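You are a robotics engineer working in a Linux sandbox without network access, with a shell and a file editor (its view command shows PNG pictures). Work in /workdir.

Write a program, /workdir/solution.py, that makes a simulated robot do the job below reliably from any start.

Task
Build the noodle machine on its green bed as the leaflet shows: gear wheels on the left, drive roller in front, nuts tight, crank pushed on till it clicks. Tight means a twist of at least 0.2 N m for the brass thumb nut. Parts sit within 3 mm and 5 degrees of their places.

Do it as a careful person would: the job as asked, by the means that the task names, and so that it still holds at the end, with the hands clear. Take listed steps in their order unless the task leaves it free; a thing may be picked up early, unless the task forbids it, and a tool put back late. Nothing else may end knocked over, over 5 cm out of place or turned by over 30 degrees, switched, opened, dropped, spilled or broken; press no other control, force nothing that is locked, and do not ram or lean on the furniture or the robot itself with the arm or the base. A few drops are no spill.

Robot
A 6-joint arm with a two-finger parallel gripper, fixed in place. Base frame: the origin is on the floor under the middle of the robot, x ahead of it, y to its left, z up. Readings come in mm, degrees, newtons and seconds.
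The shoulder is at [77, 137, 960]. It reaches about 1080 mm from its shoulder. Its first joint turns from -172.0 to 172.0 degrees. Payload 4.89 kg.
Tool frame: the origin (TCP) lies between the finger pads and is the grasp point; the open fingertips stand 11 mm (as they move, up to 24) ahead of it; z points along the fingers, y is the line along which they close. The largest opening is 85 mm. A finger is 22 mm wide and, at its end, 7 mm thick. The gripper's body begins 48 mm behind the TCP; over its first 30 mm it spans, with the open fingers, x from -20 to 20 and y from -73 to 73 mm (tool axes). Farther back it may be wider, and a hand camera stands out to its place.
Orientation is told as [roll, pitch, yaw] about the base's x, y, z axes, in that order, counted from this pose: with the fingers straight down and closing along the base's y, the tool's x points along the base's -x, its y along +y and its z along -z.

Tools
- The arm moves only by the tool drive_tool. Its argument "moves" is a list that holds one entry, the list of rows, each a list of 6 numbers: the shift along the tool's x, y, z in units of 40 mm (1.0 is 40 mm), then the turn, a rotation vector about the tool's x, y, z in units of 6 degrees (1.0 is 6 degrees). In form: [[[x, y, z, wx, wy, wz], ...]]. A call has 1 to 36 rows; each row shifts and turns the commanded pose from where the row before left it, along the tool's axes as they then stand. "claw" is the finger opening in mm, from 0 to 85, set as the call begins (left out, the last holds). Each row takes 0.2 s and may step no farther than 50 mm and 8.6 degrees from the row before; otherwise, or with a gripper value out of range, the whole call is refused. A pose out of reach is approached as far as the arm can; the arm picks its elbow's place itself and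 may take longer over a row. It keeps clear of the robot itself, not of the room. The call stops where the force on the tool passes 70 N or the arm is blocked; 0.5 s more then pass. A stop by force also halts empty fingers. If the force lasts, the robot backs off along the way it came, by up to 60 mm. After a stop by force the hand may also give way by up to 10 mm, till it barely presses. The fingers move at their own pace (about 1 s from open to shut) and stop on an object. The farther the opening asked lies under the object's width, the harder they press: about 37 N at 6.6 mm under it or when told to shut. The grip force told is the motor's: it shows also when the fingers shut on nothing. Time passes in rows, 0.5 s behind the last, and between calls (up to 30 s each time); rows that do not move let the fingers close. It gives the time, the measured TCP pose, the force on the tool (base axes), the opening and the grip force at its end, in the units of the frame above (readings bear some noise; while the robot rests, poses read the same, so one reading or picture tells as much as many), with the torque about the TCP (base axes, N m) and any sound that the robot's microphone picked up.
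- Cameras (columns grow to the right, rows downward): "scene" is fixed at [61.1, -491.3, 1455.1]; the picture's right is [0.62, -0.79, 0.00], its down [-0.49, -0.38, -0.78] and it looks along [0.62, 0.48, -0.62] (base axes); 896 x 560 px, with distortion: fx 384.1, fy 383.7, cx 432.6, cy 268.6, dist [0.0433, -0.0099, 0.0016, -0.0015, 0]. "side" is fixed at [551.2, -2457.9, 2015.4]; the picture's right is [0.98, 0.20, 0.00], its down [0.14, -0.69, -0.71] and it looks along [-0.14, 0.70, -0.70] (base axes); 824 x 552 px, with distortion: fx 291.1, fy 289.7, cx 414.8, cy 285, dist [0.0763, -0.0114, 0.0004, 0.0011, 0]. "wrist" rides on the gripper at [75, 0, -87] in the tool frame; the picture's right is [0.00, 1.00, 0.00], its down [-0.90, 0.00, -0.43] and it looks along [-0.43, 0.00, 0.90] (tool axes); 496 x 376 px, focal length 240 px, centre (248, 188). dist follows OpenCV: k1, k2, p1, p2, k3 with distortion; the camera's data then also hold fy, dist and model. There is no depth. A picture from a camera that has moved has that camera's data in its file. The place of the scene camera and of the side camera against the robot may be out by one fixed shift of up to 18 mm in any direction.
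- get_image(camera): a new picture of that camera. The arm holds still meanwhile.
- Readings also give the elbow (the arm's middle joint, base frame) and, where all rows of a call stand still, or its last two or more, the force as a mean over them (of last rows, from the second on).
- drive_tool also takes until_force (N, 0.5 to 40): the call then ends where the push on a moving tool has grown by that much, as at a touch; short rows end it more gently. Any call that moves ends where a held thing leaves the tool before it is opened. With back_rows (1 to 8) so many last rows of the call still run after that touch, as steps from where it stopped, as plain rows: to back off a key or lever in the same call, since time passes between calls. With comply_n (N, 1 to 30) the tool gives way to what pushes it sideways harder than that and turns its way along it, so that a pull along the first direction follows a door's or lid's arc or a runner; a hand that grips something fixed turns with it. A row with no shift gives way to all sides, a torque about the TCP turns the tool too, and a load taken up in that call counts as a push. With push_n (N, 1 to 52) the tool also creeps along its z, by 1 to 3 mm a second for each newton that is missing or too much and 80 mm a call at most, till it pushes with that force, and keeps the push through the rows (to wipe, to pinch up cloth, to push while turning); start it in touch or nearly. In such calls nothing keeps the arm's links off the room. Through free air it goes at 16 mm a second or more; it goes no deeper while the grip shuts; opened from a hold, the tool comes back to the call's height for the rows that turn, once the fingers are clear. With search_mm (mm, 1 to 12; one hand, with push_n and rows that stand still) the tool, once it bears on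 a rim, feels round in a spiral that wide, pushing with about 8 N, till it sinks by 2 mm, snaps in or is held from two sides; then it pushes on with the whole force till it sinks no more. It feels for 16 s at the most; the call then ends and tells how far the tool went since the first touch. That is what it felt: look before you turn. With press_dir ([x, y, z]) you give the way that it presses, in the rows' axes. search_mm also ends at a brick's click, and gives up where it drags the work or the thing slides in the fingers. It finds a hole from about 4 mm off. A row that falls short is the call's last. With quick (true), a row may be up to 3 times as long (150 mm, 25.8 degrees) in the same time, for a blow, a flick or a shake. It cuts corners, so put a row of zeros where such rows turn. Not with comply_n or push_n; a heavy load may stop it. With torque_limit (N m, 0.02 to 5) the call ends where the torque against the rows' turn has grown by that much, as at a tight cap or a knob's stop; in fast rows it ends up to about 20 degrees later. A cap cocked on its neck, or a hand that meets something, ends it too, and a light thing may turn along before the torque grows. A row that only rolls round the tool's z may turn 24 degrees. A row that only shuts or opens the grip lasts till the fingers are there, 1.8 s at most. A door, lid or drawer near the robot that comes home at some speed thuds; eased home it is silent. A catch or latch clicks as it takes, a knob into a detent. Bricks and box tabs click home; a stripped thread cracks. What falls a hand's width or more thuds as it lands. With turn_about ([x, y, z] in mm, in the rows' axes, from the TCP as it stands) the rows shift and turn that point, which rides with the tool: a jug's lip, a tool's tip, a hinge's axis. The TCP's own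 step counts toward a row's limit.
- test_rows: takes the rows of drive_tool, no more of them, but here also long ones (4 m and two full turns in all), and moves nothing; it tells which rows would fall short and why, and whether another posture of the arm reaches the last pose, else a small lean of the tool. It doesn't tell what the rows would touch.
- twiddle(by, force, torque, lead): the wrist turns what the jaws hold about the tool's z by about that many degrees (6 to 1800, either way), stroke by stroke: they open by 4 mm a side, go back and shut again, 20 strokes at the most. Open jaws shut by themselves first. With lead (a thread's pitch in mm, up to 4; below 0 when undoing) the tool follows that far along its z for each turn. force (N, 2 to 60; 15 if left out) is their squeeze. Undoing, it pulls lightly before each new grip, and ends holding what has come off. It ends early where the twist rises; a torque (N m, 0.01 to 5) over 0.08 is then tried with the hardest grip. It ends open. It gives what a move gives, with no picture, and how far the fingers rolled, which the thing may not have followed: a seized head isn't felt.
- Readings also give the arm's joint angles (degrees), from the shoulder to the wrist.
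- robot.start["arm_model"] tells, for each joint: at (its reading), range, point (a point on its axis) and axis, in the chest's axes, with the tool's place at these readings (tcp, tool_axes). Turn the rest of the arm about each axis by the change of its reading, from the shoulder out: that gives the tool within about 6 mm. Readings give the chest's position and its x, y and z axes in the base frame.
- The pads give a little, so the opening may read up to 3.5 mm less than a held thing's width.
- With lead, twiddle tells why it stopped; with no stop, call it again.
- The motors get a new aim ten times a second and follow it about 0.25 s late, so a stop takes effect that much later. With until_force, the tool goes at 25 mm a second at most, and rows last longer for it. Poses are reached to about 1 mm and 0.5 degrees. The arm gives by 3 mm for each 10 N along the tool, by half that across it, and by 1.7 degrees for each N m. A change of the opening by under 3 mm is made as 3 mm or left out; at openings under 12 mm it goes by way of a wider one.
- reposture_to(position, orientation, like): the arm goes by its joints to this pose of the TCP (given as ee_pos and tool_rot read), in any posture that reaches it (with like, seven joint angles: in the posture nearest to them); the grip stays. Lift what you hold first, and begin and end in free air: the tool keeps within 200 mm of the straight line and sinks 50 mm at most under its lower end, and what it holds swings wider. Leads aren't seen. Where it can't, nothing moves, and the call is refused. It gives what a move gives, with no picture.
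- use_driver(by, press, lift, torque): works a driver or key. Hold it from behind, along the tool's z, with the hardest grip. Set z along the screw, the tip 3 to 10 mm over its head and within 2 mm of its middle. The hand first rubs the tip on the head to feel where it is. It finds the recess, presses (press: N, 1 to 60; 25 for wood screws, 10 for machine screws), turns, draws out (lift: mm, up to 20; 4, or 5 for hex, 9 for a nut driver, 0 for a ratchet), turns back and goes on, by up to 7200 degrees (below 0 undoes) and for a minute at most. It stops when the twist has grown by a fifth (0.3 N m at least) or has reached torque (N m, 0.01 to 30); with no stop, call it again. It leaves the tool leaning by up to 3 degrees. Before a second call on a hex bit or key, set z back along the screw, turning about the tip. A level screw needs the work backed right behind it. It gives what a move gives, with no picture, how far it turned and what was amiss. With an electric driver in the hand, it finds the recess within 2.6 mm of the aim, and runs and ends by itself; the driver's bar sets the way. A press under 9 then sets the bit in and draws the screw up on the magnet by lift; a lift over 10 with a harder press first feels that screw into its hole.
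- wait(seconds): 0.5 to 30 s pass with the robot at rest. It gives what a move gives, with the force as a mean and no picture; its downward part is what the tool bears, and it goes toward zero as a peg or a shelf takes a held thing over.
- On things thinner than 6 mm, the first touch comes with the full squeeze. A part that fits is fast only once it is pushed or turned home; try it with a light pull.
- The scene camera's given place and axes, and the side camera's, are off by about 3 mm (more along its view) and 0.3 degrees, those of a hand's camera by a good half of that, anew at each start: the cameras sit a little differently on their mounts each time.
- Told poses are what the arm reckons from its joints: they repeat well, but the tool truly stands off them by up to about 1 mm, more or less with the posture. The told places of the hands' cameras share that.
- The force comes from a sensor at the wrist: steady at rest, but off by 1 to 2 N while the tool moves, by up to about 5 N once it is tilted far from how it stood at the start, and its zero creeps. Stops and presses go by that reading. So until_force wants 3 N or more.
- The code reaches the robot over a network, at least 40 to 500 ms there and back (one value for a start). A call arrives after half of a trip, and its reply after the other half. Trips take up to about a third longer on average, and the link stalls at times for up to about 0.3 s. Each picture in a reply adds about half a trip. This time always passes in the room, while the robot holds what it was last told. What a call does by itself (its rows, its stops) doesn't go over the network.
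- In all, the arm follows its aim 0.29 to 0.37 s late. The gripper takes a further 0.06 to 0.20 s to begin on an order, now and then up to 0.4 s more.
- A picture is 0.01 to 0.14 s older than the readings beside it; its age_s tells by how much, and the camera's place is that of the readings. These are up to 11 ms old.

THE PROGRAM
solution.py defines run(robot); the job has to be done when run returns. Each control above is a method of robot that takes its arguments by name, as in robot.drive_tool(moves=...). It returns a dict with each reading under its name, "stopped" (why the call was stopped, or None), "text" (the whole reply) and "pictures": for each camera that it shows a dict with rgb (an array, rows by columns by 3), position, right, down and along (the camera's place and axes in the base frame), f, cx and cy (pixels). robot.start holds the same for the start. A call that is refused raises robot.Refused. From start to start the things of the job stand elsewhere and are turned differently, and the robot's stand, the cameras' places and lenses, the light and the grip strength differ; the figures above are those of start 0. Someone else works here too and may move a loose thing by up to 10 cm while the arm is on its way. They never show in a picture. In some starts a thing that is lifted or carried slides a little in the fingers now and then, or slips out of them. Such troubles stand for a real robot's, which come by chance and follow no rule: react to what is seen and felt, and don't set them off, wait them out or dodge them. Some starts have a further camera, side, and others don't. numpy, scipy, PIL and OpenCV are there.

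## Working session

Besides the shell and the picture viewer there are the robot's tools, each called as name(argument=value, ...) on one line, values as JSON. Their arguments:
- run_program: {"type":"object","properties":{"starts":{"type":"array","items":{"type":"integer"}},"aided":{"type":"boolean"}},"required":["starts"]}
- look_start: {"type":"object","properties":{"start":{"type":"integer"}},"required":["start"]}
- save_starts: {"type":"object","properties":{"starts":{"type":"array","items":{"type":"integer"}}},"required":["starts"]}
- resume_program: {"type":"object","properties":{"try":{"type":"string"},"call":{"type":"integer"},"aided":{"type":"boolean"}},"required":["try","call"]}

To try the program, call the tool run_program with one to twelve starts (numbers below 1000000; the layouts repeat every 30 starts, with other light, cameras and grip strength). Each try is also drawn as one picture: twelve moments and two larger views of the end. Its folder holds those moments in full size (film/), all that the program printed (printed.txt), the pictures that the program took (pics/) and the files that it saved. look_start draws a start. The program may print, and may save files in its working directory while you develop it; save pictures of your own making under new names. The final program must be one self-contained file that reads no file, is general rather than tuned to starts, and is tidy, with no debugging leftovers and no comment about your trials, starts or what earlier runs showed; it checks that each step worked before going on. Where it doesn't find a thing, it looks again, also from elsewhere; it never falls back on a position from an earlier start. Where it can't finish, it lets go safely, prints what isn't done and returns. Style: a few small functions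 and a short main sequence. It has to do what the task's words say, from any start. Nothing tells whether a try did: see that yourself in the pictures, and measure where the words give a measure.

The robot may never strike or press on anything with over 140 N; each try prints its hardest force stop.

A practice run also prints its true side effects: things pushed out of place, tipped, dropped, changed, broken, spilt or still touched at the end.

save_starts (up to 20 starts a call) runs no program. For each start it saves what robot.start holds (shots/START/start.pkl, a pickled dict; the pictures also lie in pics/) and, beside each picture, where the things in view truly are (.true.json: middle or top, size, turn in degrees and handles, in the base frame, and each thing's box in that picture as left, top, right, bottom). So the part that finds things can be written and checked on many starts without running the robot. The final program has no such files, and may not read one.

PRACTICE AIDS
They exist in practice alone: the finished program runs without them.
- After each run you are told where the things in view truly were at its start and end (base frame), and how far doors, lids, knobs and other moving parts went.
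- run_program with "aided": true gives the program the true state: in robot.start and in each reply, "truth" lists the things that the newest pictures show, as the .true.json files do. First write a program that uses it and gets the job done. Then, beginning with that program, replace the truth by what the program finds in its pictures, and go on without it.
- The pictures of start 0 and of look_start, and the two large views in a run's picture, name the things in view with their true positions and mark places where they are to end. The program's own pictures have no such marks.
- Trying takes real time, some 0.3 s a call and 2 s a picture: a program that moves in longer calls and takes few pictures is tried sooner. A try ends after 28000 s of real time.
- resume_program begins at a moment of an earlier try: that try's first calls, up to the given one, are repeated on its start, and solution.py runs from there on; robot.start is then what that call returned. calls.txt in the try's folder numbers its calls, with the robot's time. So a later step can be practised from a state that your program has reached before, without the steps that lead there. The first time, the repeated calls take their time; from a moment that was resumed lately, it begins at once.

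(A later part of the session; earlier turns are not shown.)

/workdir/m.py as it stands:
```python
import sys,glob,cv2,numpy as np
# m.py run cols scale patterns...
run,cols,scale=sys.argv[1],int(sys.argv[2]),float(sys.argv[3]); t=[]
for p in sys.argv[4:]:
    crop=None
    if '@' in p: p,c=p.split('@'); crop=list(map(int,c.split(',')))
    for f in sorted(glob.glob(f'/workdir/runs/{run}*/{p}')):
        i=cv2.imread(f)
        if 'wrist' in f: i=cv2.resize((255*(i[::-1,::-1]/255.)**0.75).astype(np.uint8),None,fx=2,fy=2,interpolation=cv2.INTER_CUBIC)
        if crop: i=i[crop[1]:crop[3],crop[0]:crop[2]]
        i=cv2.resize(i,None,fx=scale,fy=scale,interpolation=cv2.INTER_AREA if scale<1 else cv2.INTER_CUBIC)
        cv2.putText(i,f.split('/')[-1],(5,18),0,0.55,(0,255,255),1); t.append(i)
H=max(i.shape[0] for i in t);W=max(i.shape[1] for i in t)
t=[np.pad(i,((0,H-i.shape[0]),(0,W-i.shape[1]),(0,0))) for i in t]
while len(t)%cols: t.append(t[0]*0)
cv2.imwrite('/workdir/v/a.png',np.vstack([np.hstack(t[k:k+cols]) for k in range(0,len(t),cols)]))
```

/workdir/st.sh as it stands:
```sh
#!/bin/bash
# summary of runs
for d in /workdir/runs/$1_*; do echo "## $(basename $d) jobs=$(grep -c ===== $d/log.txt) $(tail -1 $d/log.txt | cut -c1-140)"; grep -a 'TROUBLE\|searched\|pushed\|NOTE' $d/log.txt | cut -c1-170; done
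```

run_program(starts=[1,2,3,4,5,6])

```text
start 1: the program ran to its end; ended at 628 s after 264 calls; force stops 0; side effects: none; picture: runs/023_start1/film.png
truly, at the start (base frame, mm): flour pan middle [634.0, 356.0, 751.0], turned 11.0 degrees; side cheek middle [299.0, 366.0, 768.0], turned -85.0 degrees; bearing block middle [318.0, 86.0, 760.0], turned 78.0 degrees; top bar middle [359.0, 337.0, 752.0], turned 97.0 degrees; side cheek middle [639.0, 222.0, 768.0], turned -4.0 degrees; bearing block middle [616.0, 110.0, 760.0], turned -38.0 degrees; top bar middle [449.0, 133.0, 752.0], turned -110.0 degrees; noodle comb middle [352.0, 548.0, 773.0], turned -91.0 degrees; noodle comb middle [384.0, 547.0, 773.0], turned -91.0 degrees; grooved roller middle [424.0, 551.0, 780.0], turned -1.0 degrees; grooved roller middle [469.0, 549.0, 780.0], turned -1.0 degrees; long drive roller middle [518.0, 540.0, 780.0], turned -1.0 degrees; short smooth roller middle [572.0, 547.0, 780.0], turned -1.0 degrees; dough hopper middle [792.0, 581.0, 760.0], turned 56.0 degrees; brass thumb nut middle [370.0, -14.0, 748.0], turned -104.0 degrees; brass thumb nut middle [508.0, 47.0, 748.0], turned -95.0 degrees
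truly, at the end (base frame, mm): flour pan middle [465.0, 320.0, 765.0], turned 90.0 degrees; side cheek middle [464.0, 386.0, 781.0], turned 180.0 degrees; bearing block middle [465.0, 254.0, 829.0], turned 0.0 degrees; top bar middle [359.0, 337.0, 752.0], turned 97.0 degrees; side cheek middle [464.0, 254.0, 781.0], turned 0.0 degrees; bearing block middle [466.0, 386.0, 829.0], turned 0.0 degrees; top bar middle [465.0, 386.0, 861.0], turned 180.0 degrees; noodle comb middle [495.0, 321.0, 793.0], turned -90.0 degrees; noodle comb middle [433.0, 321.0, 793.0], turned -90.0 degrees; grooved roller middle [478.0, 325.0, 803.0], turned 0.0 degrees; grooved roller middle [451.0, 324.0, 803.0], turned 0.0 degrees; long drive roller middle [447.0, 316.0, 843.0], turned 0.0 degrees; short smooth roller middle [483.0, 325.0, 843.0], turned 0.0 degrees; dough hopper middle [792.0, 581.0, 760.0], turned 56.0 degrees; winding crank middle [645.0, 2.0, 751.0], turned 7.0 degrees; roller cradle middle [462.0, 545.0, 762.0], turned -92.0 degrees
robot,fresh=fresh))
    ~~~~^^^^^^^^^^^^^^^^^^^^^^^^^^^^^^^^^^^^^^^^^^^^^^^^^^^^^^^^^^^^^^^^^^^^^^^^
  File "<string>", line 4, in <module>
  File "solution.py", line 1385, in complete
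    raise Trouble(f"the {job.name} could not be fitted")
<run_path>.Trouble: the right top bar could not be fitted

real 840

start 2: the program ran to its end; ended at 1452 s after 388 calls; force stops 0; side effects: none; picture: runs/023_start2/film.png
truly, at the start (base frame, mm): flour pan middle [838.0, -115.0, 751.0], turned 48.0 degrees; side cheek middle [413.0, -89.0, 768.0], turned 34.0 degrees; bearing block middle [501.0, -146.0, 760.0], turned -77.0 degrees; top bar middle [477.0, -227.0, 752.0], turned -44.0 degrees; side cheek middle [564.0, 5.0, 768.0], turned 21.0 degrees; bearing block middle [714.0, -249.0, 760.0], turned 173.0 degrees; top bar middle [616.0, -294.0, 752.0], turned 139.0 degrees; noodle comb middle [784.0, 198.0, 773.0], turned -137.0 degrees; noodle comb middle [805.0, 174.0, 773.0], turned -137.0 degrees; grooved roller middle [835.0, 149.0, 780.0], turned -47.0 degrees; grooved roller middle [866.0, 116.0, 780.0], turned -47.0 degrees; long drive roller middle [894.0, 74.0, 780.0], turned -47.0 degrees; short smooth roller middle [937.0, 41.0, 780.0], turned -47.0 degrees; dough hopper middle [1060.0, -105.0, 760.0], turned 63.0 degrees; brass thumb nut middle [356.0, -192.0, 748.0], turned -136.0 degrees; brass thumb nut middle [391.0, -234.0, 748.0], turned -104.0 degrees
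truly, at the end (base frame, mm): flour pan middle [661.0, -68.0, 765.0], turned 44.0 degrees; side cheek middle [708.0, -20.0, 781.0], turned -45.0 degrees; bearing block middle [708.0, -20.0, 829.0], turned -45.0 degrees; top bar middle [708.0, -20.0, 861.0], turned -45.0 degrees; side cheek middle [614.0, -114.0, 781.0], turned -45.0 degrees; bearing block middle [614.0, -113.0, 829.0], turned 135.0 degrees; top bar middle [614.0, -114.0, 861.0], turned 135.0 degrees; noodle comb middle [683.0, -88.0, 793.0], turned -135.0 degrees; noodle comb middle [637.0, -47.0, 793.0], turned -135.0 degrees; grooved roller middle [673.0, -73.0, 803.0], turned -45.0 degrees; grooved roller middle [655.0, -54.0, 803.0], turned -45.0 degrees; long drive roller middle [645.0, -56.0, 843.0], turned 135.0 degrees; short smooth roller middle [678.0, -76.0, 843.0], turned -45.0 degrees; dough hopper middle [662.0, -67.0, 883.0], turned 45.0 degrees; brass thumb nut middle [740.0, -53.0, 871.0], turned 163.0 degrees; brass thumb nut middle [675.0, 12.0, 871.0], turned -175.0 degrees
ALL DONE
real 1971

start 3: the program ran to its end; ended at 1569 s after 390 calls; force stops 0; side effects: nm hopper is still touched; picture: runs/023_start3/film.png
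truly, at the start (base frame, mm): flour pan middle [729.0, -310.0, 751.0], turned -41.0 degrees; side cheek middle [581.0, -262.0, 768.0], turned 108.0 degrees; bearing block middle [636.0, -10.0, 760.0], turned 55.0 degrees; top bar middle [446.0, -250.0, 752.0], turned -37.0 degrees; side cheek middle [472.0, -138.0, 768.0], turned -130.0 degrees; bearing block middle [808.0, -219.0, 760.0], turned 126.0 degrees; top bar middle [541.0, -364.0, 752.0], turned -18.0 degrees; noodle comb middle [793.0, 62.0, 773.0], turned -131.0 degrees; noodle comb middle [818.0, 42.0, 773.0], turned -131.0 degrees; grooved roller middle [850.0, 19.0, 780.0], turned -41.0 degrees; grooved roller middle [884.0, -10.0, 780.0], turned -41.0 degrees; long drive roller middle [917.0, -49.0, 780.0], turned -41.0 degrees; short smooth roller middle [962.0, -77.0, 780.0], turned -41.0 degrees; dough hopper middle [1101.0, -219.0, 760.0], turned 65.0 degrees; brass thumb nut middle [411.0, -289.0, 748.0], turned -125.0 degrees; brass thumb nut middle [346.0, -232.0, 748.0], turned -98.0 degrees
truly, at the end (base frame, mm): flour pan middle [661.0, -139.0, 765.0], turned 44.0 degrees; side cheek middle [614.0, -184.0, 781.0], turned 135.0 degrees; bearing block middle [614.0, -185.0, 829.0], turned -45.0 degrees; top bar middle [615.0, -184.0, 861.0], turned -45.0 degrees; side cheek middle [707.0, -91.0, 781.0], turned 135.0 degrees; bearing block middle [708.0, -91.0, 829.0], turned 135.0 degrees; top bar middle [708.0, -92.0, 861.0], turned -45.0 degrees; noodle comb middle [682.0, -159.0, 793.0], turned -135.0 degrees; noodle comb middle [639.0, -116.0, 793.0], turned -135.0 degrees; grooved roller middle [673.0, -143.0, 803.0], turned -45.0 degrees; grooved roller middle [654.0, -125.0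, 803.0], turned -45.0 degrees; long drive roller middle [645.0, -128.0, 843.0], turned -45.0 degrees; short smooth roller middle [678.0, -148.0, 843.0], turned -45.0 degrees; dough hopper middle [1099.0, -220.0, 768.0], turned 66.0 degrees; brass thumb nut middle [647.0, -217.0, 871.0], turned 166.0 degrees; brass thumb nut middle [740.0, -124.0, 871.0], turned -161.0 degrees
^^^^^^^^^^^^^^^^^^^^^^^^^
  File "<string>", line 4, in <module>
  File "solution.py", line 1381, in complete
    self.put_down(self.held.kind.rests[0])
    ~~~~~~~~~~~~~^^^^^^^^^^^^^^^^^^^^^^^^^
  File "solution.py", line 1346, in put_down
    raise Trouble("put down")
<run_path>.Trouble: put down

real 2092

start 4: the program ran to its end; ended at 1128 s after 355 calls; force stops 0; side effects: nm nut2 is still touched; picture: runs/023_start4/film.png
truly, at the start (base frame, mm): flour pan middle [629.0, 215.0, 751.0], turned 4.0 degrees; side cheek middle [365.0, 93.0, 768.0], turned -16.0 degrees; bearing block middle [402.0, 19.0, 760.0], turned 175.0 degrees; top bar middle [439.0, -41.0, 752.0], turned 4.0 degrees; side cheek middle [324.0, 303.0, 768.0], turned -118.0 degrees; bearing block middle [593.0, 14.0, 760.0], turned 109.0 degrees; top bar middle [660.0, 32.0, 752.0], turned 94.0 degrees; noodle comb middle [343.0, 483.0, 773.0], turned -95.0 degrees; noodle comb middle [375.0, 480.0, 773.0], turned -95.0 degrees; grooved roller middle [414.0, 481.0, 780.0], turned -5.0 degrees; grooved roller middle [459.0, 477.0, 780.0], turned -5.0 degrees; long drive roller middle [508.0, 463.0, 780.0], turned -5.0 degrees; short smooth roller middle [562.0, 467.0, 780.0], turned -5.0 degrees; dough hopper middle [690.0, 463.0, 760.0], turned -162.0 degrees; brass thumb nut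 middle [366.0, -106.0, 748.0], turned -66.0 degrees; brass thumb nut middle [444.0, -119.0, 748.0], turned -94.0 degrees
truly, at the end (base frame, mm): flour pan middle [465.0, 219.0, 765.0], turned 90.0 degrees; side cheek middle [464.0, 154.0, 781.0], turned 0.0 degrees; bearing block middle [464.0, 154.0, 829.0], turned 180.0 degrees; top bar middle [466.0, 286.0, 861.0], turned 0.0 degrees; side cheek middle [465.0, 286.0, 781.0], turned 180.0 degrees; bearing block middle [465.0, 286.0, 829.0], turned 180.0 degrees; top bar middle [465.0, 153.0, 861.0], turned 180.0 degrees; noodle comb middle [495.0, 220.0, 793.0], turned -90.0 degrees; noodle comb middle [434.0, 220.0, 793.0], turned -90.0 degrees; grooved roller middle [478.0, 226.0, 803.0], turned 0.0 degrees; grooved roller middle [451.0, 224.0, 803.0], turned 0.0 degrees; long drive roller middle [446.0, 216.0, 843.0], turned 0.0 degrees; short smooth roller middle [483.0, 225.0, 843.0], turned 0.0 degrees; dough hopper middle [690.0, 463.0, 760.0], turned -162.0 degrees; brass thumb nut middle [419.0, 154.0, 871.0], turned -86.0 degrees; brass thumb nut middle [511.0, 286.0, 871.0], turned -115.0 degrees
^^^^^^^^^^^^^^^^^^^^^^^^^
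  File "<string>", line 4, in <module>
  File "solution.py", line 1381, in complete
    self.put_down(self.held.kind.rests[0])
    ~~~~~~~~~~~~~^^^^^^^^^^^^^^^^^^^^^^^^^
  File "solution.py", line 1346, in put_down
    raise Trouble("put down")
<run_path>.Trouble: put down

real 1724

start 5: the program ran to its end; ended at 1551 s after 381 calls; force stops 0; side effects: none; picture: runs/023_start5/film.png
truly, at the start (base frame, mm): flour pan middle [778.0, -321.0, 751.0], turned -37.0 degrees; side cheek middle [576.0, -158.0, 768.0], turned -134.0 degrees; bearing block middle [398.0, -367.0, 760.0], turned 155.0 degrees; top bar middle [702.0, -405.0, 752.0], turned -46.0 degrees; side cheek middle [514.0, -357.0, 768.0], turned -49.0 degrees; bearing block middle [474.0, -171.0, 760.0], turned 72.0 degrees; top bar middle [634.0, -472.0, 752.0], turned -47.0 degrees; noodle comb middle [695.0, 6.0, 773.0], turned -134.0 degrees; noodle comb middle [718.0, -16.0, 773.0], turned -134.0 degrees; grooved roller middle [750.0, -40.0, 780.0], turned -44.0 degrees; grooved roller middle [782.0, -71.0, 780.0], turned -44.0 degrees; long drive roller middle [813.0, -111.0, 780.0], turned -44.0 degrees; short smooth roller middle [857.0, -142.0, 780.0], turned -44.0 degrees; dough hopper middle [1027.0, -287.0, 760.0], turned -85.0 degrees; brass thumb nut middle [303.0, -397.0, 748.0], turned -136.0 degrees; brass thumb nut middle [382.0, -453.0, 748.0], turned -113.0 degrees
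truly, at the end (base frame, mm): flour pan middle [625.0, -245.0, 765.0], turned 44.0 degrees; side cheek middle [579.0, -291.0, 781.0], turned 135.0 degrees; bearing block middle [673.0, -197.0, 829.0], turned 135.0 degrees; top bar middle [579.0, -291.0, 861.0], turned -45.0 degrees; side cheek middle [672.0, -196.0, 781.0], turned -45.0 degrees; bearing block middle [579.0, -291.0, 829.0], turned 135.0 degrees; top bar middle [673.0, -198.0, 861.0], turned -45.0 degrees; noodle comb middle [648.0, -265.0, 793.0], turned -135.0 degrees; noodle comb middle [603.0, -222.0, 793.0], turned -134.0 degrees; grooved roller middle [640.0, -250.0, 803.0], turned -44.0 degrees; grooved roller middle [620.0, -231.0, 803.0], turned -44.0 degrees; long drive roller middle [611.0, -234.0, 843.0], turned 135.0 degrees; short smooth roller middle [643.0, -254.0, 843.0], turned -45.0 degrees; dough hopper middle [626.0, -244.0, 883.0], turned 45.0 degrees; brass thumb nut middle [547.0, -258.0, 871.0], turned 159.0 degrees; brass thumb nut middle [705.0, -230.0, 871.0], turned -162.0 degrees
ALL DONE
real 2157

start 6: the program ran to its end; ended at 1534 s after 387 calls; force stops 0; side effects: none; picture: runs/023_start6/film.png
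truly, at the start (base frame, mm): flour pan middle [687.0, -213.0, 751.0], turned -139.0 degrees; side cheek middle [409.0, -169.0, 768.0], turned 92.0 degrees; bearing block middle [465.0, -31.0, 760.0], turned -129.0 degrees; top bar middle [606.0, -357.0, 752.0], turned 32.0 degrees; side cheek middle [563.0, -247.0, 768.0], turned -54.0 degrees; bearing block middle [520.0, -300.0, 760.0], turned -47.0 degrees; top bar middle [466.0, -310.0, 752.0], turned -45.0 degrees; noodle comb middle [731.0, 157.0, 773.0], turned -142.0 degrees; noodle comb middle [751.0, 132.0, 773.0], turned -142.0 degrees; grooved roller middle [778.0, 104.0, 780.0], turned -52.0 degrees; grooved roller middle [806.0, 69.0, 780.0], turned -52.0 degrees; long drive roller middle [830.0, 24.0, 780.0], turned -52.0 degrees; short smooth roller middle [870.0, -12.0, 780.0], turned -52.0 degrees; dough hopper middle [1020.0, -130.0, 760.0], turned -174.0 degrees; brass thumb nut middle [306.0, -243.0, 748.0], turned -161.0 degrees; brass thumb nut middle [355.0, -276.0, 748.0], turned -146.0 degrees
truly, at the end (base frame, mm): flour pan middle [591.0, -65.0, 765.0], turned -135.0 degrees; side cheek middle [637.0, -20.0, 781.0], turned 135.0 degrees; bearing block middle [544.0, -114.0, 829.0], turned 135.0 degrees; top bar middle [637.0, -21.0, 861.0], turned -45.0 degrees; side cheek middle [543.0, -114.0, 781.0], turned -45.0 degrees; bearing block middle [637.0, -21.0, 829.0], turned -45.0 degrees; top bar middle [544.0, -113.0, 861.0], turned -45.0 degrees; noodle comb middle [612.0, -89.0, 793.0], turned -135.0 degrees; noodle comb middle [569.0, -44.0, 793.0], turned -135.0 degrees; grooved roller middle [603.0, -72.0, 803.0], turned -45.0 degrees; grooved roller middle [583.0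, -55.0, 803.0], turned -45.0 degrees; long drive roller middle [575.0, -56.0, 843.0], turned 135.0 degrees; short smooth roller middle [607.0, -77.0, 843.0], turned -45.0 degrees; dough hopper middle [591.0, -68.0, 883.0], turned -135.0 degrees; brass thumb nut middle [670.0, -53.0, 871.0], turned 138.0 degrees; brass thumb nut middle [511.0, -81.0, 871.0], turned 159.0 degrees
ALL DONE
real 2065
```

```bash
cd /workdir; ./st.sh 023
```

```text
## 023_start1 jobs=13 <run_path>.Trouble: the right top bar could not be fitted
[212] searched -1.22 [ 0.73  0.45  1.22 -0.05 -0.13  0.31] stopped in row 6: it sank and bears again, or is held from two sides; the commanded pose is now the measured on
[224] TROUBLE right top bar the fingers did not close on the top bar [359.19 336.47 811.98] 30.4
[232] TROUBLE right top bar the fingers did not close on the top bar [359.43 346.89 811.96] 30.7
[240] TROUBLE right top bar the fingers did not close on the top bar [359.37 336.95 811.7 ] 30.4
[248] TROUBLE right top bar the fingers did not close on the top bar [359.65 336.56 811.93] 30.0
[256] TROUBLE right top bar the fingers did not close on the top bar [359.04 337.02 811.74] 30.4
[264] TROUBLE right top bar the fingers did not close on the top bar [359.08 336.63 811.85] 30.0
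## 023_start2 jobs=19 [388] ALL DONE
[172] searched 2.23 [ 0.96 -0.18 -2.22  0.02 -0.23 -0.07] stopped in row 6: it sank and bears again, or is held from two sides; the commanded pose is now the measured one
## 023_start3 jobs=18 <run_path>.Trouble: put down
[177] searched 1.83 [ 0.43  0.21 -1.83  0.24  1.49  0.1 ] stopped in row 6: it sank and bears again, or is held from two sides; the commanded pose is now the measured one
[197] searched 1.79 [-0.04 -0.21 -1.87 -0.16  3.89 -0.13] stopped in row 6: it sank and bears again, or is held from two sides; the commanded pose is now the measured one
[390] TROUBLE dough hopper the dough hopper is not in the fingers [1104.52 -163.7   797.11] 2.8
## 023_start4 jobs=15 <run_path>.Trouble: put down
[91] searched -1.69 [ 0.05 -0.1   1.69  0.16 -4.97  0.17] stopped in row 6: it sank and bears again, or is held from two sides; the commanded pose is now the measured one
[159] searched 8.09 [-0.7   0.79 -8.09  0.39  0.13  0.1 ] stopped in row 6: it sank and bears again, or is held from two sides; the commanded pose is now the measured one
[299] TROUBLE front right thumb nut the front right thumb nut does not screw down [418.06 154.46 928.21] 38.7
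[305] TROUBLE front right thumb nut a part has slipped out of the fingers [417.96 154.23 904.45] 0.0
[325] searched 10.36 [ -1.58  -2.18 -10.38  -0.33  -0.3   -0.27] None
[338] searched 11.29 [ -1.71  -0.44 -11.32  -0.09   0.25  -0.31] None
[351] searched 12.61 [ -2.36   1.84 -12.64  -0.12   0.22   1.19] None
[355] TROUBLE front right thumb nut the brass thumb nut does not go in [423.3  155.94 904.99] 25.6
## 023_start5 jobs=19 [381] ALL DONE
[55] searched 29.54 [ -0.11  -0.56 -29.54  -0.32   1.05  -0.  ] None
[74] searched 0.93 [ 0.66 -0.16 -0.93  0.35 -0.08  0.39] stopped in row 6: it sank and bears again, or is held from two sides; the commanded pose is now the measured one
## 023_start6 jobs=19 [387] ALL DONE
[39] searched 4.4 [ 0.39  2.88 -4.44  0.73 -0.3  -0.21] stopped in row 6: it sank and bears again, or is held from two sides; the commanded pose is now the measured one
[177] searched 1.82 [ 0.48 -0.17 -1.76  0.4   0.8   0.1 ] stopped in row 6: it sank and bears again, or is held from two sides; the commanded pose is now the measured one
```

```bash
cd /workdir; echo S1; sed -n '/===== right top bar/,$p' runs/023_start1/log.txt | head -16 | cut -c1-170; echo S3; sed -n '/===== dough hopper/,$p' runs/023_start3/log.txt | head -12| cut -c1-170; echo S4;  sed -n '/===== front right thumb/,$p' runs/023_start4/log.txt | head -34| cut -c1-190; python3 m.py 023_start1 2 0.7 's21[89]*' 's220*' ; cp v/a.png v/b.png; python3 m.py 023_start3 2 0.7 's38[4-9]*' 's390*'; python3 -c "
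import cv2,numpy as np
a,b=cv2.imread('v/b.png'),cv2.imread('v/a.png'); cv2.imwrite('v/a.png',np.vstack([a,b]))"
```

```text
S1
[216] ===== right top bar
[216] choose -1.93 0.0 [-0.   0.  26.7] [ 0.  0. -1.]
[218]   see top bar 0.77 [-0.02  0.15  0.01  0.04]
[218] choose -1.79 0.0 [-0.   0.  26.7] [ 0.  0. -1.]
[220] touched 6 34.91 5.71 [-0.5 -0.6  1.5]
[221] touched 9 5.71 5.71 [-0.5 -0.5  0.5]
[222] touched 12 5.71 5.51 [-0.7 -0.8  0.6]
[222] gripped 30.4 [-0.7 -0.8  0.6] [ 0.46  0.1  -5.51  0.4   0.1   0.18]
[224] TROUBLE right top bar the fingers did not close on the top bar [359.19 336.47 811.98] 30.4
[224] choose -1.79 0.0 [-0.   0.  26.7] [ 0.  0. -1.]
[226]   see top bar 0.75 [-0.09 -0.22  0.02 -0.01]
[226] choose -2.14 1.0 [10.   0.  26.7] [ 0.  0. -1.]
[228] touched 6 35.26 5.36 [-0.9 -0.6  1.3]
[229] touched 9 5.36 5.36 [-1.1 -0.6  0.3]
[230] touched 12 5.36 5.16 [-1.1 -0.8  0.6]
[230] gripped 30.4 [-1.1 -0.8  0.6] [ 0.18 -0.53 -5.16  1.    0.2   0.27]
S3
[382] ===== dough hopper
[382] choose -4.4 5.33 [52.3  18.38 41.43] [-0.   -0.77 -0.64]
[384]   see dough hopper 0.8 [ 0.45  0.63 -0.03  0.34]
[384] choose -4.47 5.33 [52.3  18.38 41.43] [-0.   -0.77 -0.64]
[386] touched 6 40.71 32.83 [-0.6  2.7  0.7]
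[388] gripped 2.8 [-0.9  3.4  3.6] [-5.68 -5.63 -3.77  0.1  -0.5   0.25]
[390] hold 0.28 [ 1.48  0.02 -2.13 -0.38 -0.45 -0.05] 2.8 [-1.13  2.49 -0.58]
[390] TROUBLE dough hopper the dough hopper is not in the fingers [1104.52 -163.7   797.11] 2.8
Traceback (most recent call last):
  File "solution.py", line 1369, in complete
    self.set_in(job)
    ~~~~~~~~~~~^^^^^
S4
[269] ===== front right thumb nut
[269] choose 5.0 0.0 [-0.    0.   25.96] [ 0.  0. -1.]
[271]   see brass thumb nut 0.87 [-0.37  0.48  0.01 -0.  ]
[271]   see brass thumb nut 0.83 [-0.68  0.18 -0.   -0.  ]
[271] choose 5.0 0.0 [-0.    0.   25.96] [ 0.  0. -1.]
[274] gripped 24.1 [-0.66  1.09 -0.66] [-0.26  0.29  0.08 -0.1   0.   -0.2 ]
[276] hold 0.93 [ 0.38 -0.02  0.23 -0.05 -0.49 -0.  ] 24.1 [-0.67  1.28 -1.55]
[278] hold 0.86 [ 0.14  0.05 -0.24  0.11  0.07  0.  ] 24.1 [-0.46  1.32 -1.68]
[278] machine 0.58 [-0.01  0.06  0.14  0.    0.   -0.14]
[280] fall 8.0 [ 0.06  0.34  0.58 -0.14  0.08  0.09]
[281] lowered 2.33 [-0.7  1.1 -0.2] True
[285] machine 0.56 [ 0.06  0.15 -0.58  0.   -0.    0.06]
[285] inspect front right thumb nut 0.95 0.27 [ 0.7   0.35  7.79  0.04 -1.08 -0.  ]
[289] twiddle ['chest axes: [[1.0, 0.0, 0.0], [0.0, 1.0, 0.0], [0.0, 0.0, 1.0]]', 'fingers rolled: 900.0', 'strokes: 7']
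[290] nut 6.53 0.79
[294] twiddle ['chest axes: [[1.0, 0.0, 0.0], [0.0, 1.0, 0.0], [0.0, 0.0, 1.0]]', 'fingers rolled: 900.0', 'strokes: 7']
[295] nut 2.84 0.81
[297] twiddle ['fingers rolled: 370.0', 'strokes: 5', 'stopped: the twist at the wrist rose to the torque asked for']
[298] nut 1.92 0.81
[299] TROUBLE front right thumb nut the front right thumb nut does not screw down [418.06 154.46 928.21] 38.7
[299] choose 4.34 0.0 [-0.   -0.   25.96] [ 0.  0. -1.]
[301]   see brass thumb nut 0.79 [ 0.43  0.46  0.02 -0.  ]
[301] choose 4.3 0.0 [-0.   -0.   25.96] [ 0.  0. -1.]
[304] gripped 26.0 [-0.31  0.66 -0.47] [-0.07  0.2  -0.4   0.    0.19  0.15]
[305] TROUBLE front right thumb nut a part has slipped out of the fingers [417.96 154.23 904.45] 0.0
[309] choose 5.0 0.0 [-0.    0.   25.96] [ 0.  0. -1.]
[311]   see brass thumb nut 0.83 [ 0.57 -0.37  0.01 -0.  ]
[311]   see brass thumb nut 0.83 [ 0.22  0.04  0.01 -0.  ]
[311]   see crank 0.77 [-0.09  0.07 -0.04 -0.23]
[311] choose 5.0 0.0 [-0.    0.   25.96] [ 0.  0. -1.]
[314] gripped 26.0 [-0.09  1.2  -0.42] [-0.69  0.03 -0.18 -0.1   0.2  -0.1 ]
[316] hold 0.86 [ 0.64  0.07  0.05  0.06 -0.77  0.  ] 26.0 [-0.26  1.   -1.12]
[318] hold 0.83 [ 0.51 -0.01 -0.72  0.11  0.47  0.  ] 26.0 [-0.18  0.8  -0.96]
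[318] machine 0.54 [-0.05  0.16 -0.29 -0.   -0.    0.07]
```

View /workdir/v/a.png

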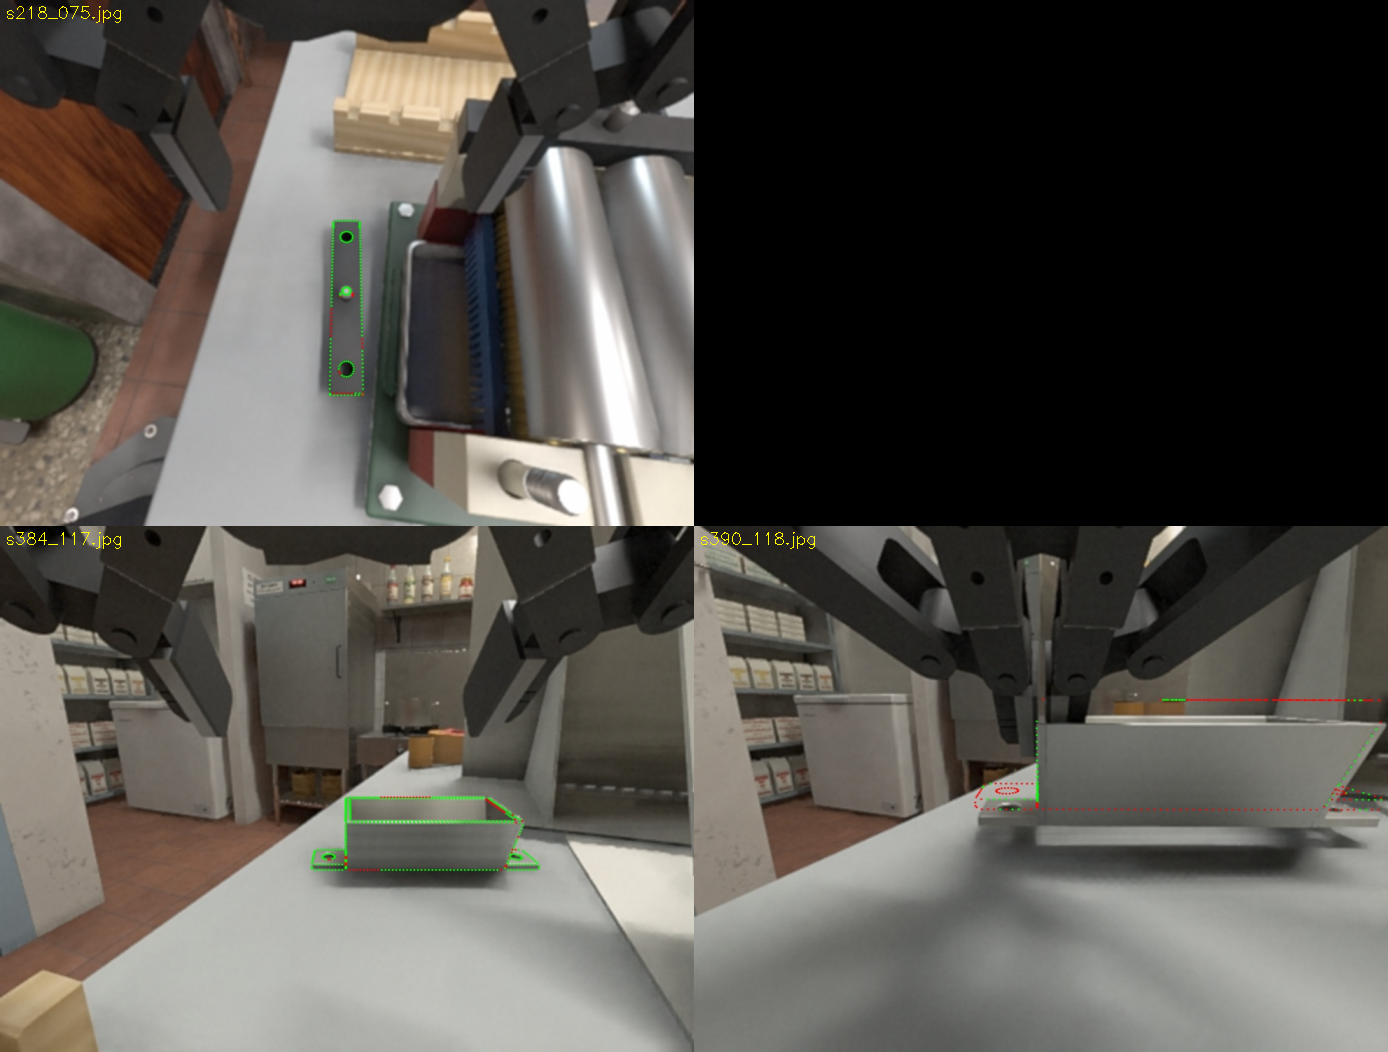

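```bash
cd /workdir && wc -l src/*.py && cat src/a_head.py src/b1_shape.py src/b2_parts.py
```

```text
   62 src/a_head.py
  113 src/b1_shape.py
  228 src/b2_parts.py
   96 src/c_view.py
  146 src/d_search.py
  166 src/e_arm.py
  194 src/f_bench.py
   94 src/g_jobs.py
  289 src/h_work.py
   46 src/z_main.py
 1434 total
"""Builds the noodle machine on its green bed, in the order of the leaflet.

Parts are found by fitting their edge models to pictures of the hand camera.
Lengths are in mm, angles in degrees, and poses are 4 x 4 matrices. The machine
frame stands on the middle of the bed's top: x to the right, y to the back, z up.
"""
import copy
import functools
import itertools

import cv2
import numpy as np
from numpy.linalg import inv, norm
from scipy.spatial import ConvexHull
from scipy.spatial.transform import Rotation

EX, EY, EZ = np.eye(3)


class Trouble(Exception):
    """A step did not work out."""


# ---------------------------------------------------------------- poses

def shift(x=0.0, y=0.0, z=0.0):
    pose = np.eye(4)
    pose[:3, 3] = x, y, z
    return pose


def turn(x=0.0, y=0.0, z=0.0):
    pose = np.eye(4)
    pose[:3, :3] = cv2.Rodrigues(np.radians([x, y, z]))[0]
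    return pose


def nudge(step):
    """The pose made of a shift (step[:3]) and a rotation vector (step[3:])."""
    return shift(*step[:3]) @ turn(*step[3:])


def between(a, b):
    """The step from pose a to pose b, in a's axes."""
    rel = inv(a) @ b
    return np.r_[rel[:3, 3], Rotation.from_matrix(rel[:3, :3]).as_rotvec(degrees=True)]


def apply(pose, points):
    return np.asarray(points, float) @ pose[:3, :3].T + pose[:3, 3]


def heading(vector):
    return np.degrees(np.arctan2(vector[1], vector[0]))


def unit(vectors):
    return vectors / np.maximum(norm(vectors, axis=-1, keepdims=True), 1e-9)


DOWN = turn(y=180)


# ---------------------------------------------------------------- shapes

def circle(centre, axis, radius, count):
    u = unit(np.cross(axis, EY if abs(axis[1]) < 0.9 else EX))
    angles = np.arange(count)[:, None] * 2 * np.pi / count
    return centre + radius * (np.cos(angles) * u + np.sin(angles) * np.cross(axis, u))


class Shape:
    """The edges that a thing shows and the convex solids that it is made of."""

    def __init__(self):
        self.points, self.tangents = np.zeros((0, 3)), np.zeros((0, 3))
        self.rods, self.hulls, self.cloud = [], [], np.zeros((0, 3))
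        self.middle, self.radius = np.zeros(3), 0.0

    def line(self, a, b):
        a, b = np.array(a, float), np.array(b, float)
        count = max(1, int(norm(b - a) / 2.5 + 0.43))
        along = (np.arange(count)[:, None] + 1) / (count + 1)
        self.points = np.r_[self.points, a + along * (b - a)]
        self.tangents = np.r_[self.tangents, np.tile(unit(b - a), (count, 1))]

    def loop(self, corners):
        for a, b in zip(corners, np.roll(corners, -1, axis=0)):
            self.line(a, b)

    def ring(self, centre, axis, radius):
        points = circle(np.array(centre, float), axis, radius, max(20, 4 * int(radius * 0.77)))
        self.points = np.r_[self.points, points]
        self.tangents = np.r_[self.tangents, unit(np.cross(axis, points - centre))]

    def solid(self, corners):
        hull = ConvexHull(corners)
        self.hulls.append(np.unique(hull.equations.round(4), axis=0))
        pairs = {tuple(sorted(pair)) for face in hull.simplices for pair in itertools.combinations(face, 2)}
        cloud = np.vstack([np.linspace(a, b, int(norm(b - a) / 5) + 2) for a, b in hull.points[list(pairs)]])
        self.cloud = np.r_[self.cloud, cloud[np.unique((cloud / 3).round(), axis=0, return_index=True)[1]]]
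        self.middle = (self.cloud.min(axis=0) + self.cloud.max(axis=0)) / 2
        self.radius = norm(self.cloud - self.middle, axis=1).max()

    def prism(self, lower, upper, edges=True):
        self.solid(np.r_[lower, upper])
        if edges:
            self.loop(lower)
            self.loop(upper)
            for a, b in zip(lower, upper):
                self.line(a, b)

    def box(self, xs, ys, zs, edges=True):
        self.prism(rectangle(xs, ys, zs[0]), rectangle(xs, ys, zs[1]), edges)

    def rod(self, a, b, radius, rims=(0, 1), sides=True):
        ends = np.array([a, b], float)
        axis = unit(ends[1] - ends[0])
        self.solid(np.vstack([circle(end, axis, radius, 12) for end in ends]))
        for index in rims:
            self.ring(ends[index], axis, radius)
        if sides:
            self.rods.append((*ends, radius))

    def edges(self, eye):
        """Edge points and their directions, with the outlines of rods as seen from eye."""
        points, tangents = [self.points], [self.tangents]
        for a, b, radius in self.rods:
            axis = unit(b - a)
            across = eye - a - (eye - a) @ axis * axis
            near = radius / max(norm(across), radius)
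            count = max(1, int(norm(b - a) / 2.5 + 0.43))
            middle = a + (np.arange(count)[:, None] + 1) / (count + 1) * (b - a)
            for side in (-1, 1):
                out = near * unit(across) + side * np.sqrt(1 - near ** 2) * np.cross(axis, unit(across))
                points.append(middle + radius * out)
                tangents.append(np.tile(axis, (count, 1)))
        return np.vstack(points), np.vstack(tangents)

    def hides(self, points, eye, skin=0.4):
        """Which points lie behind the shape; a negative skin makes the shape thicker."""
        hidden = np.zeros(len(points), bool)
        if not np.any(norm(np.cross(unit(points - eye), self.middle - eye), axis=1) < self.radius):
            return hidden
        for planes in self.hulls:
            start = points @ planes[:, :3].T + planes[:, 3] + skin
            rate = (eye - points) @ planes[:, :3].T + 1e-9
            cross = -start / rate
            enter = np.where(rate < 0, cross, 0).max(axis=1).clip(min=0)
            hidden |= enter < np.where(rate > 0, cross, 1).min(axis=1).clip(max=1)
        return hidden

    def distance(self, points, limit=60.0):
        """About how near the nearest of the points comes to the shape (below 0: inside)."""
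        near = np.all((points > self.cloud.min(axis=0) - limit) & (points < self.cloud.max(axis=0) + limit), axis=1)
        return min((points[near] @ planes[:, :3].T + planes[:, 3]).max(axis=1).min(initial=limit)
                   for planes in self.hulls)


def gap(thing, other, limit=25.0):
    """About how far two placed shapes are apart, up to limit."""
    (a, a_pose), (b, b_pose) = thing, other
    rel = inv(a_pose) @ b_pose
    if norm(apply(rel, b.middle) - a.middle) > a.radius + b.radius + limit:
        return limit
    return min(a.distance(apply(rel, b.cloud), limit), b.distance(apply(inv(rel), a.cloud), limit))


def rectangle(xs, ys, z):
    return np.array([(xs[0], ys[0], z), (xs[1], ys[0], z), (xs[1], ys[1], z), (xs[0], ys[1], z)], float)


def span(half, middle=0.0):
    return middle - half, middle + half


# ---------------------------------------------------------------- the kit

TABLE = 740.0
POST_X, POST_Y, POST_TOP = 66.0, 46.0, 123.0
CORNERS = list(itertools.product((-1, 1), repeat=2))
SHEET = shift(z=5.8) @ turn(x=60)


def bed_shape():
    shape = Shape()
    shape.box(span(99.9), span(81.9), (-12, -2))
    for i, j in CORNERS:
        x, y = i * POST_X, j * POST_Y
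        shape.rod((x, y, 0), (x, y, POST_TOP - 1.5), 3.75, rims=())
        shape.ring((x, y, POST_TOP - 0.2), EZ, 3.0)
        shape.ring((i * 89, j * 70, 3.4), EZ, 5.25)
    for y in span(73.9):
        shape.box(span(39), span(2.5, y), (-2, 7), edges=False)
    return shape


def leaflet_shape():
    """The leaning sheet with its frame and its dark last panel, and the stand behind it."""
    shape = Shape()
    shape.loop(apply(SHEET, rectangle((67.4, 150.8), (11, 79.2), 0)))
    for x in span(202):
        shape.line(*apply(SHEET, [(x, 0, 0), (x, 150, 0)]))
    shape.solid(apply(SHEET, np.r_[rectangle(span(211), (-6, 302), 0), rectangle(span(211), (-6, 302), -6)]))
    shape.solid(np.r_[rectangle(span(211), (10, 170), 0), rectangle(span(130), (130, 170), 200)])
    return shape


def rack_shape():
    shape, slots = Shape(), [y for _, y, _ in RACK_SLOTS]
    shape.box(span(73.3), span(127.8), (0, 6), edges=False)
    for side in (-1, 1):
        shape.box(span(7.3, side * 66), span(127.8), (6, 43.6), edges=False)
        for x, (a, b) in itertools.product(span(7.3, side * 66), zip(slots, slots[1:])):
            shape.line((x, a + 8, 43.6), (x, b - 8, 43.6))
        for y in span(127.8):
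            shape.line((side * 59, y, 43.6), (side * 73, y, 43.6))
    return shape


def slotted_shape(height, slots):
    """A cheek or bearing block; slots lists the middle and half width of each slot."""
    shape, floor = Shape(), height - 11
    shape.box(span(59.8), span(9.85), (0, floor), edges=False)
    shape.loop(rectangle(span(59.8), span(9.85), 0))
    xs = [-59.8] + [x for middle, half in slots for x in span(half, middle)] + [59.8]
    for a, b in zip(xs[::2], xs[1::2]):
        shape.box((a, b), span(9.85), (floor - 1, height), edges=False)
    for y in span(9.85):
        profile = [(x, y, z) for x, zs in zip(xs, itertools.cycle([(floor, height), (height, floor)])) for z in zs]
        profile[0], profile[-1] = (-59.8, y, 0), (59.8, y, 0)
        for a, b in zip(profile, profile[1:]):
            shape.line(a, b)
    for side in (-1, 1):
        shape.line((side * 59.8, -9.85, height), (side * 59.8, 9.85, height))
        for z in (0, height):
            shape.ring((side * POST_Y, 0, z), EZ, 4.55)
    return shape


def bar_shape():
    shape = Shape()
    shape.box(span(59.8), span(9.85), (0, 13.7))
    shape.rod((0, 0, 14), (0, 0, 23), 4, rims=())
    shape.ring((0, 0, 25), EZ, 2.5)
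    for x, z in itertools.product(span(POST_Y), (0, 13.7)):
        shape.ring((x, 0, z), EZ, 4.55)
    return shape


def nut_shape():
    shape = Shape()
    shape.rod((0, 0, 5.4), (0, 0, 16), 12.75)
    shape.rod((0, 0, 0), (0, 0, 5.4), 8, rims=(0,))
    for z in (0, 16):
        shape.ring((0, 0, z), EZ, 3.9)
    return shape


def pan_shape():
    shape = Shape()
    shape.box(span(52), span(67.6), (0, 2), edges=False)
    for side in (-1, 1):
        x, y = side * 52.45, side * 67.95
        shape.box(span(0.9, x), span(68), (0, 20), edges=False)
        shape.box(span(52), span(0.9, y), (0, 20), edges=False)
        shape.rod((x, -60, 20.3), (x, 60, 20.3), 1.5, rims=())
        shape.rod((-45, y, 20.3), (45, y, 20.3), 1.5, rims=())
    return shape


def roller_shape(radius, shaft_end):
    shape = Shape()
    shape.rod((-54.5, 0, 0), (54.5, 0, 0), radius)
    shape.rod((54.5, 0, 0), (shaft_end, 0, 0), 5, rims=(1,))
    shape.rod((-78.5, 0, 0), (-54.5, 0, 0), 5, rims=())
    shape.rod((-88.5, 0, 0), (-78.5, 0, 0), radius + 1.5)
    return shape


def comb_shape():
    shape = Shape()
    shape.box(span(75.8), span(2.95), (0, 10.5))
    shape.box(span(53.5), span(2), (-18.5, 1), edges=False)
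    return shape


def hopper_shape():
    shape = Shape()
    foot, rim = rectangle(span(53.8), span(11.8), 0), rectangle(span(53.8), span(27.5), 39.8)
    shape.prism(foot, rim)
    shape.loop(rectangle(span(50.8), span(24.5), 39.8))
    for side in (-1, 1):
        shape.box(span(11.5, side * 65.3), span(11.9), (0, 4))
        shape.ring((side * POST_X, 0, 4), EZ, 4.45)
    return shape


def crank_shape():
    """The bore opens at the origin and runs along x; the arm points along y."""
    shape = Shape()
    shape.rod((0, 0, 0), (25.8, 0, 0), 10.8)
    shape.ring((0, 0, 0), EX, 5.1)
    shape.box((18.2, 25.8), (9, 69.5), span(5.5))
    shape.rod((32, 64.3, 0), (66, 64.3, 0), 10.5, rims=())
    shape.rod((66, 64.3, 0), (72.2, 64.3, 0), 7, rims=(1,), sides=False)
    return shape


def fingertip(width):
    """How far the fingertips stand ahead of the TCP."""
    return 24 - 13 * (min(max(width, 0), 85) / 85) ** 2.6


@functools.lru_cache(maxsize=None)
def jaws_shape(width):
    shape, half, tip = Shape(), max(width, 0) / 2, fingertip(width)
    knuckle = -62 - 25 * (width / 85) ** 2
    sections = [(11, [(half, tip), (half + 7, tip), (half + 7, tip - 38), (half, tip - 38)]),
                (8, [(half + 7, tip - 8), (half + 13, tip - 20), (half + 13, tip - 38), (half + 7, tip - 38)]),
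                (19, [(half + 1, tip - 38), (half + 14, tip - 38), (half + 32, tip - 48),
                      (64 + width / 9, knuckle + 4), (64 + width / 9, knuckle - 10), (30, -95), (6, -77)])]
    for side, (depth, corners) in itertools.product((-1, 1), sections):
        shape.solid([(x, side * y, z) for x in span(depth) for y, z in corners])
    shape.box(span(18), span(30), (-90, -48), edges=False)
    return shape


def pads_shape():
    """The clear edges of the wide open fingers, by which the camera's mount is checked."""
    shape = Shape()
    for y in span(42.55):
        shape.line((10, y, 11), (-10, y, 11))
        shape.line((-10, y, 11), (-10, y, -19))
        shape.line((9.6, y, 11), (9.6, y * 1.17, 11))
    return shape


def wrist_shape():
    shape = Shape()
    shape.rod((0, 0, -190), (0, 0, -85), 42)
    shape.box((-57, -37), span(22), (-128, -78))
    shape.box((62, 100), span(15), (-118, -80))
    shape.box((37, 70), span(6), (-130, -100))
    return shape


class Kind:
    """A sort of part: its shape, its colour, and the ways that it can lie.

    The spots are points that show its colour. The colour is a range of log(red / green),
    log(blue / green) and log brightness, against the table's. The first of the rests is the way
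    that it lies in the kit. After a turn about z by period it looks the same (0: any turn).
    A part that may turn freely in the machine has an axis.
    """

    def __init__(self, name, count, shape, spots, colour, rests, period=180, axis=None):
        self.name, self.count, self.shape, self.period, self.axis = name, count, shape, period, axis
        self.spots, self.colour, self.rests = np.array(spots, float), np.array(colour).T, rests


def row_of(half, z, y=0.0, x=0.0):
    return [(x + along, y, z) for along in np.linspace(-half, half, 8)]


def block_rests(height, *more):
    return [shift(), shift(z=10) @ turn(x=90), shift(z=height) @ turn(x=180), *more]


def roller_kind(name, count, radius, shaft_end, colour):
    return Kind(name, count, roller_shape(radius, shaft_end), row_of(45, 0), colour,
                [shift(z=radius + 1)], 360, 0)


STEEL = [(-0.06, 0.14), (-0.14, 0.1), (-1.6, 0.8)]
BED = Kind("green bed", 1, bed_shape(), row_of(80, 0, -60) + row_of(80, 0, 60),
           [(-0.9, -0.08), (-0.5, -0.03), (-1.8, 0.1)], [shift(z=14)])
LEAFLET = Kind("leaflet", 1, leaflet_shape(), apply(SHEET, row_of(60, 0, 5, 110)),
               [(-0.1, 0.3), (-0.3, 0.1), (-1.4, 0.6)], [shift()], 360)
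PAN = Kind("flour pan", 1, pan_shape(), row_of(35, 2, -30) + row_of(35, 2, 30), STEEL, [shift()])
CHEEK = Kind("side cheek", 2, slotted_shape(55, [(-31, 3.6), (-13.5, 5.5), (13.5, 5.5), (31, 3.6)]),
             row_of(52, 42), [(0.25, 1.8), (-0.3, 0.15), (-2.0, 0.3)], block_rests(55))
GROOVED = roller_kind("grooved roller", 2, 12.5, 78.5, [(0.08, 0.6), (-1.5, -0.3), (-1.8, 0.5)])
COMB = Kind("noodle comb", 2, comb_shape(), row_of(65, 9), [(-1.0, -0.06), (0.14, 1.0), (-1.8, 0.3)],
            [shift(z=37.3), shift(z=3) @ turn(x=90)])
BLOCK = Kind("bearing block", 2, slotted_shape(40, [(-18.5, 5.5), (18.5, 5.5)]),
             row_of(36, 30), [(0.0, 0.2), (-0.4, -0.04), (-1.0, 0.7)], block_rests(40))
SMOOTH = roller_kind("short smooth roller", 1, 17.5, 78.5, STEEL)
DRIVE = roller_kind("long drive roller", 1, 17.5, 95.5, STEEL)
BAR = Kind("top bar", 2, bar_shape(), row_of(36, 12), [(-0.1, 0.12), (-0.1, 0.14), (-3.0, -0.1)],
           block_rests(14)[:2])
NUT = Kind("brass thumb nut", 4, nut_shape(), circle(np.array([0, 0, 16]), EZ, 8.5, 8),
           [(0.0, 0.5), (-1.5, 0.0), (-1.8, 0.8)], [shift()], 0, 2)
HOPPER = Kind("dough hopper", 1, hopper_shape(), row_of(40, 30), STEEL, [shift()])
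CRANK = Kind("crank", 1, crank_shape(), row_of(14, 0, 64.3, 49), [(0.15, 1.0), (-0.8, -0.05), (-2.0, 0.3)],
             [shift(z=11), shift(z=11) @ turn(x=180)], 360, 0)
RACK_SLOTS = [(COMB, -112, 37.3), (COMB, -80, 37.3), (GROOVED, -40.9, 40), (GROOVED, 4.1, 40),
              (DRIVE, 54.2, 40), (SMOOTH, 107.2, 40)]
RACK = Kind("rack", 1, rack_shape(), row_of(0, 43, 30, 66) + row_of(0, 43, -60, -66),
            [(0.05, 0.6), (-0.9, -0.1), (-1.5, 0.6)], [shift()], 360)
WRIST = wrist_shape()
KIT = [PAN, CHEEK, GROOVED, COMB, BLOCK, SMOOTH, DRIVE, BAR, NUT, HOPPER, CRANK]
```

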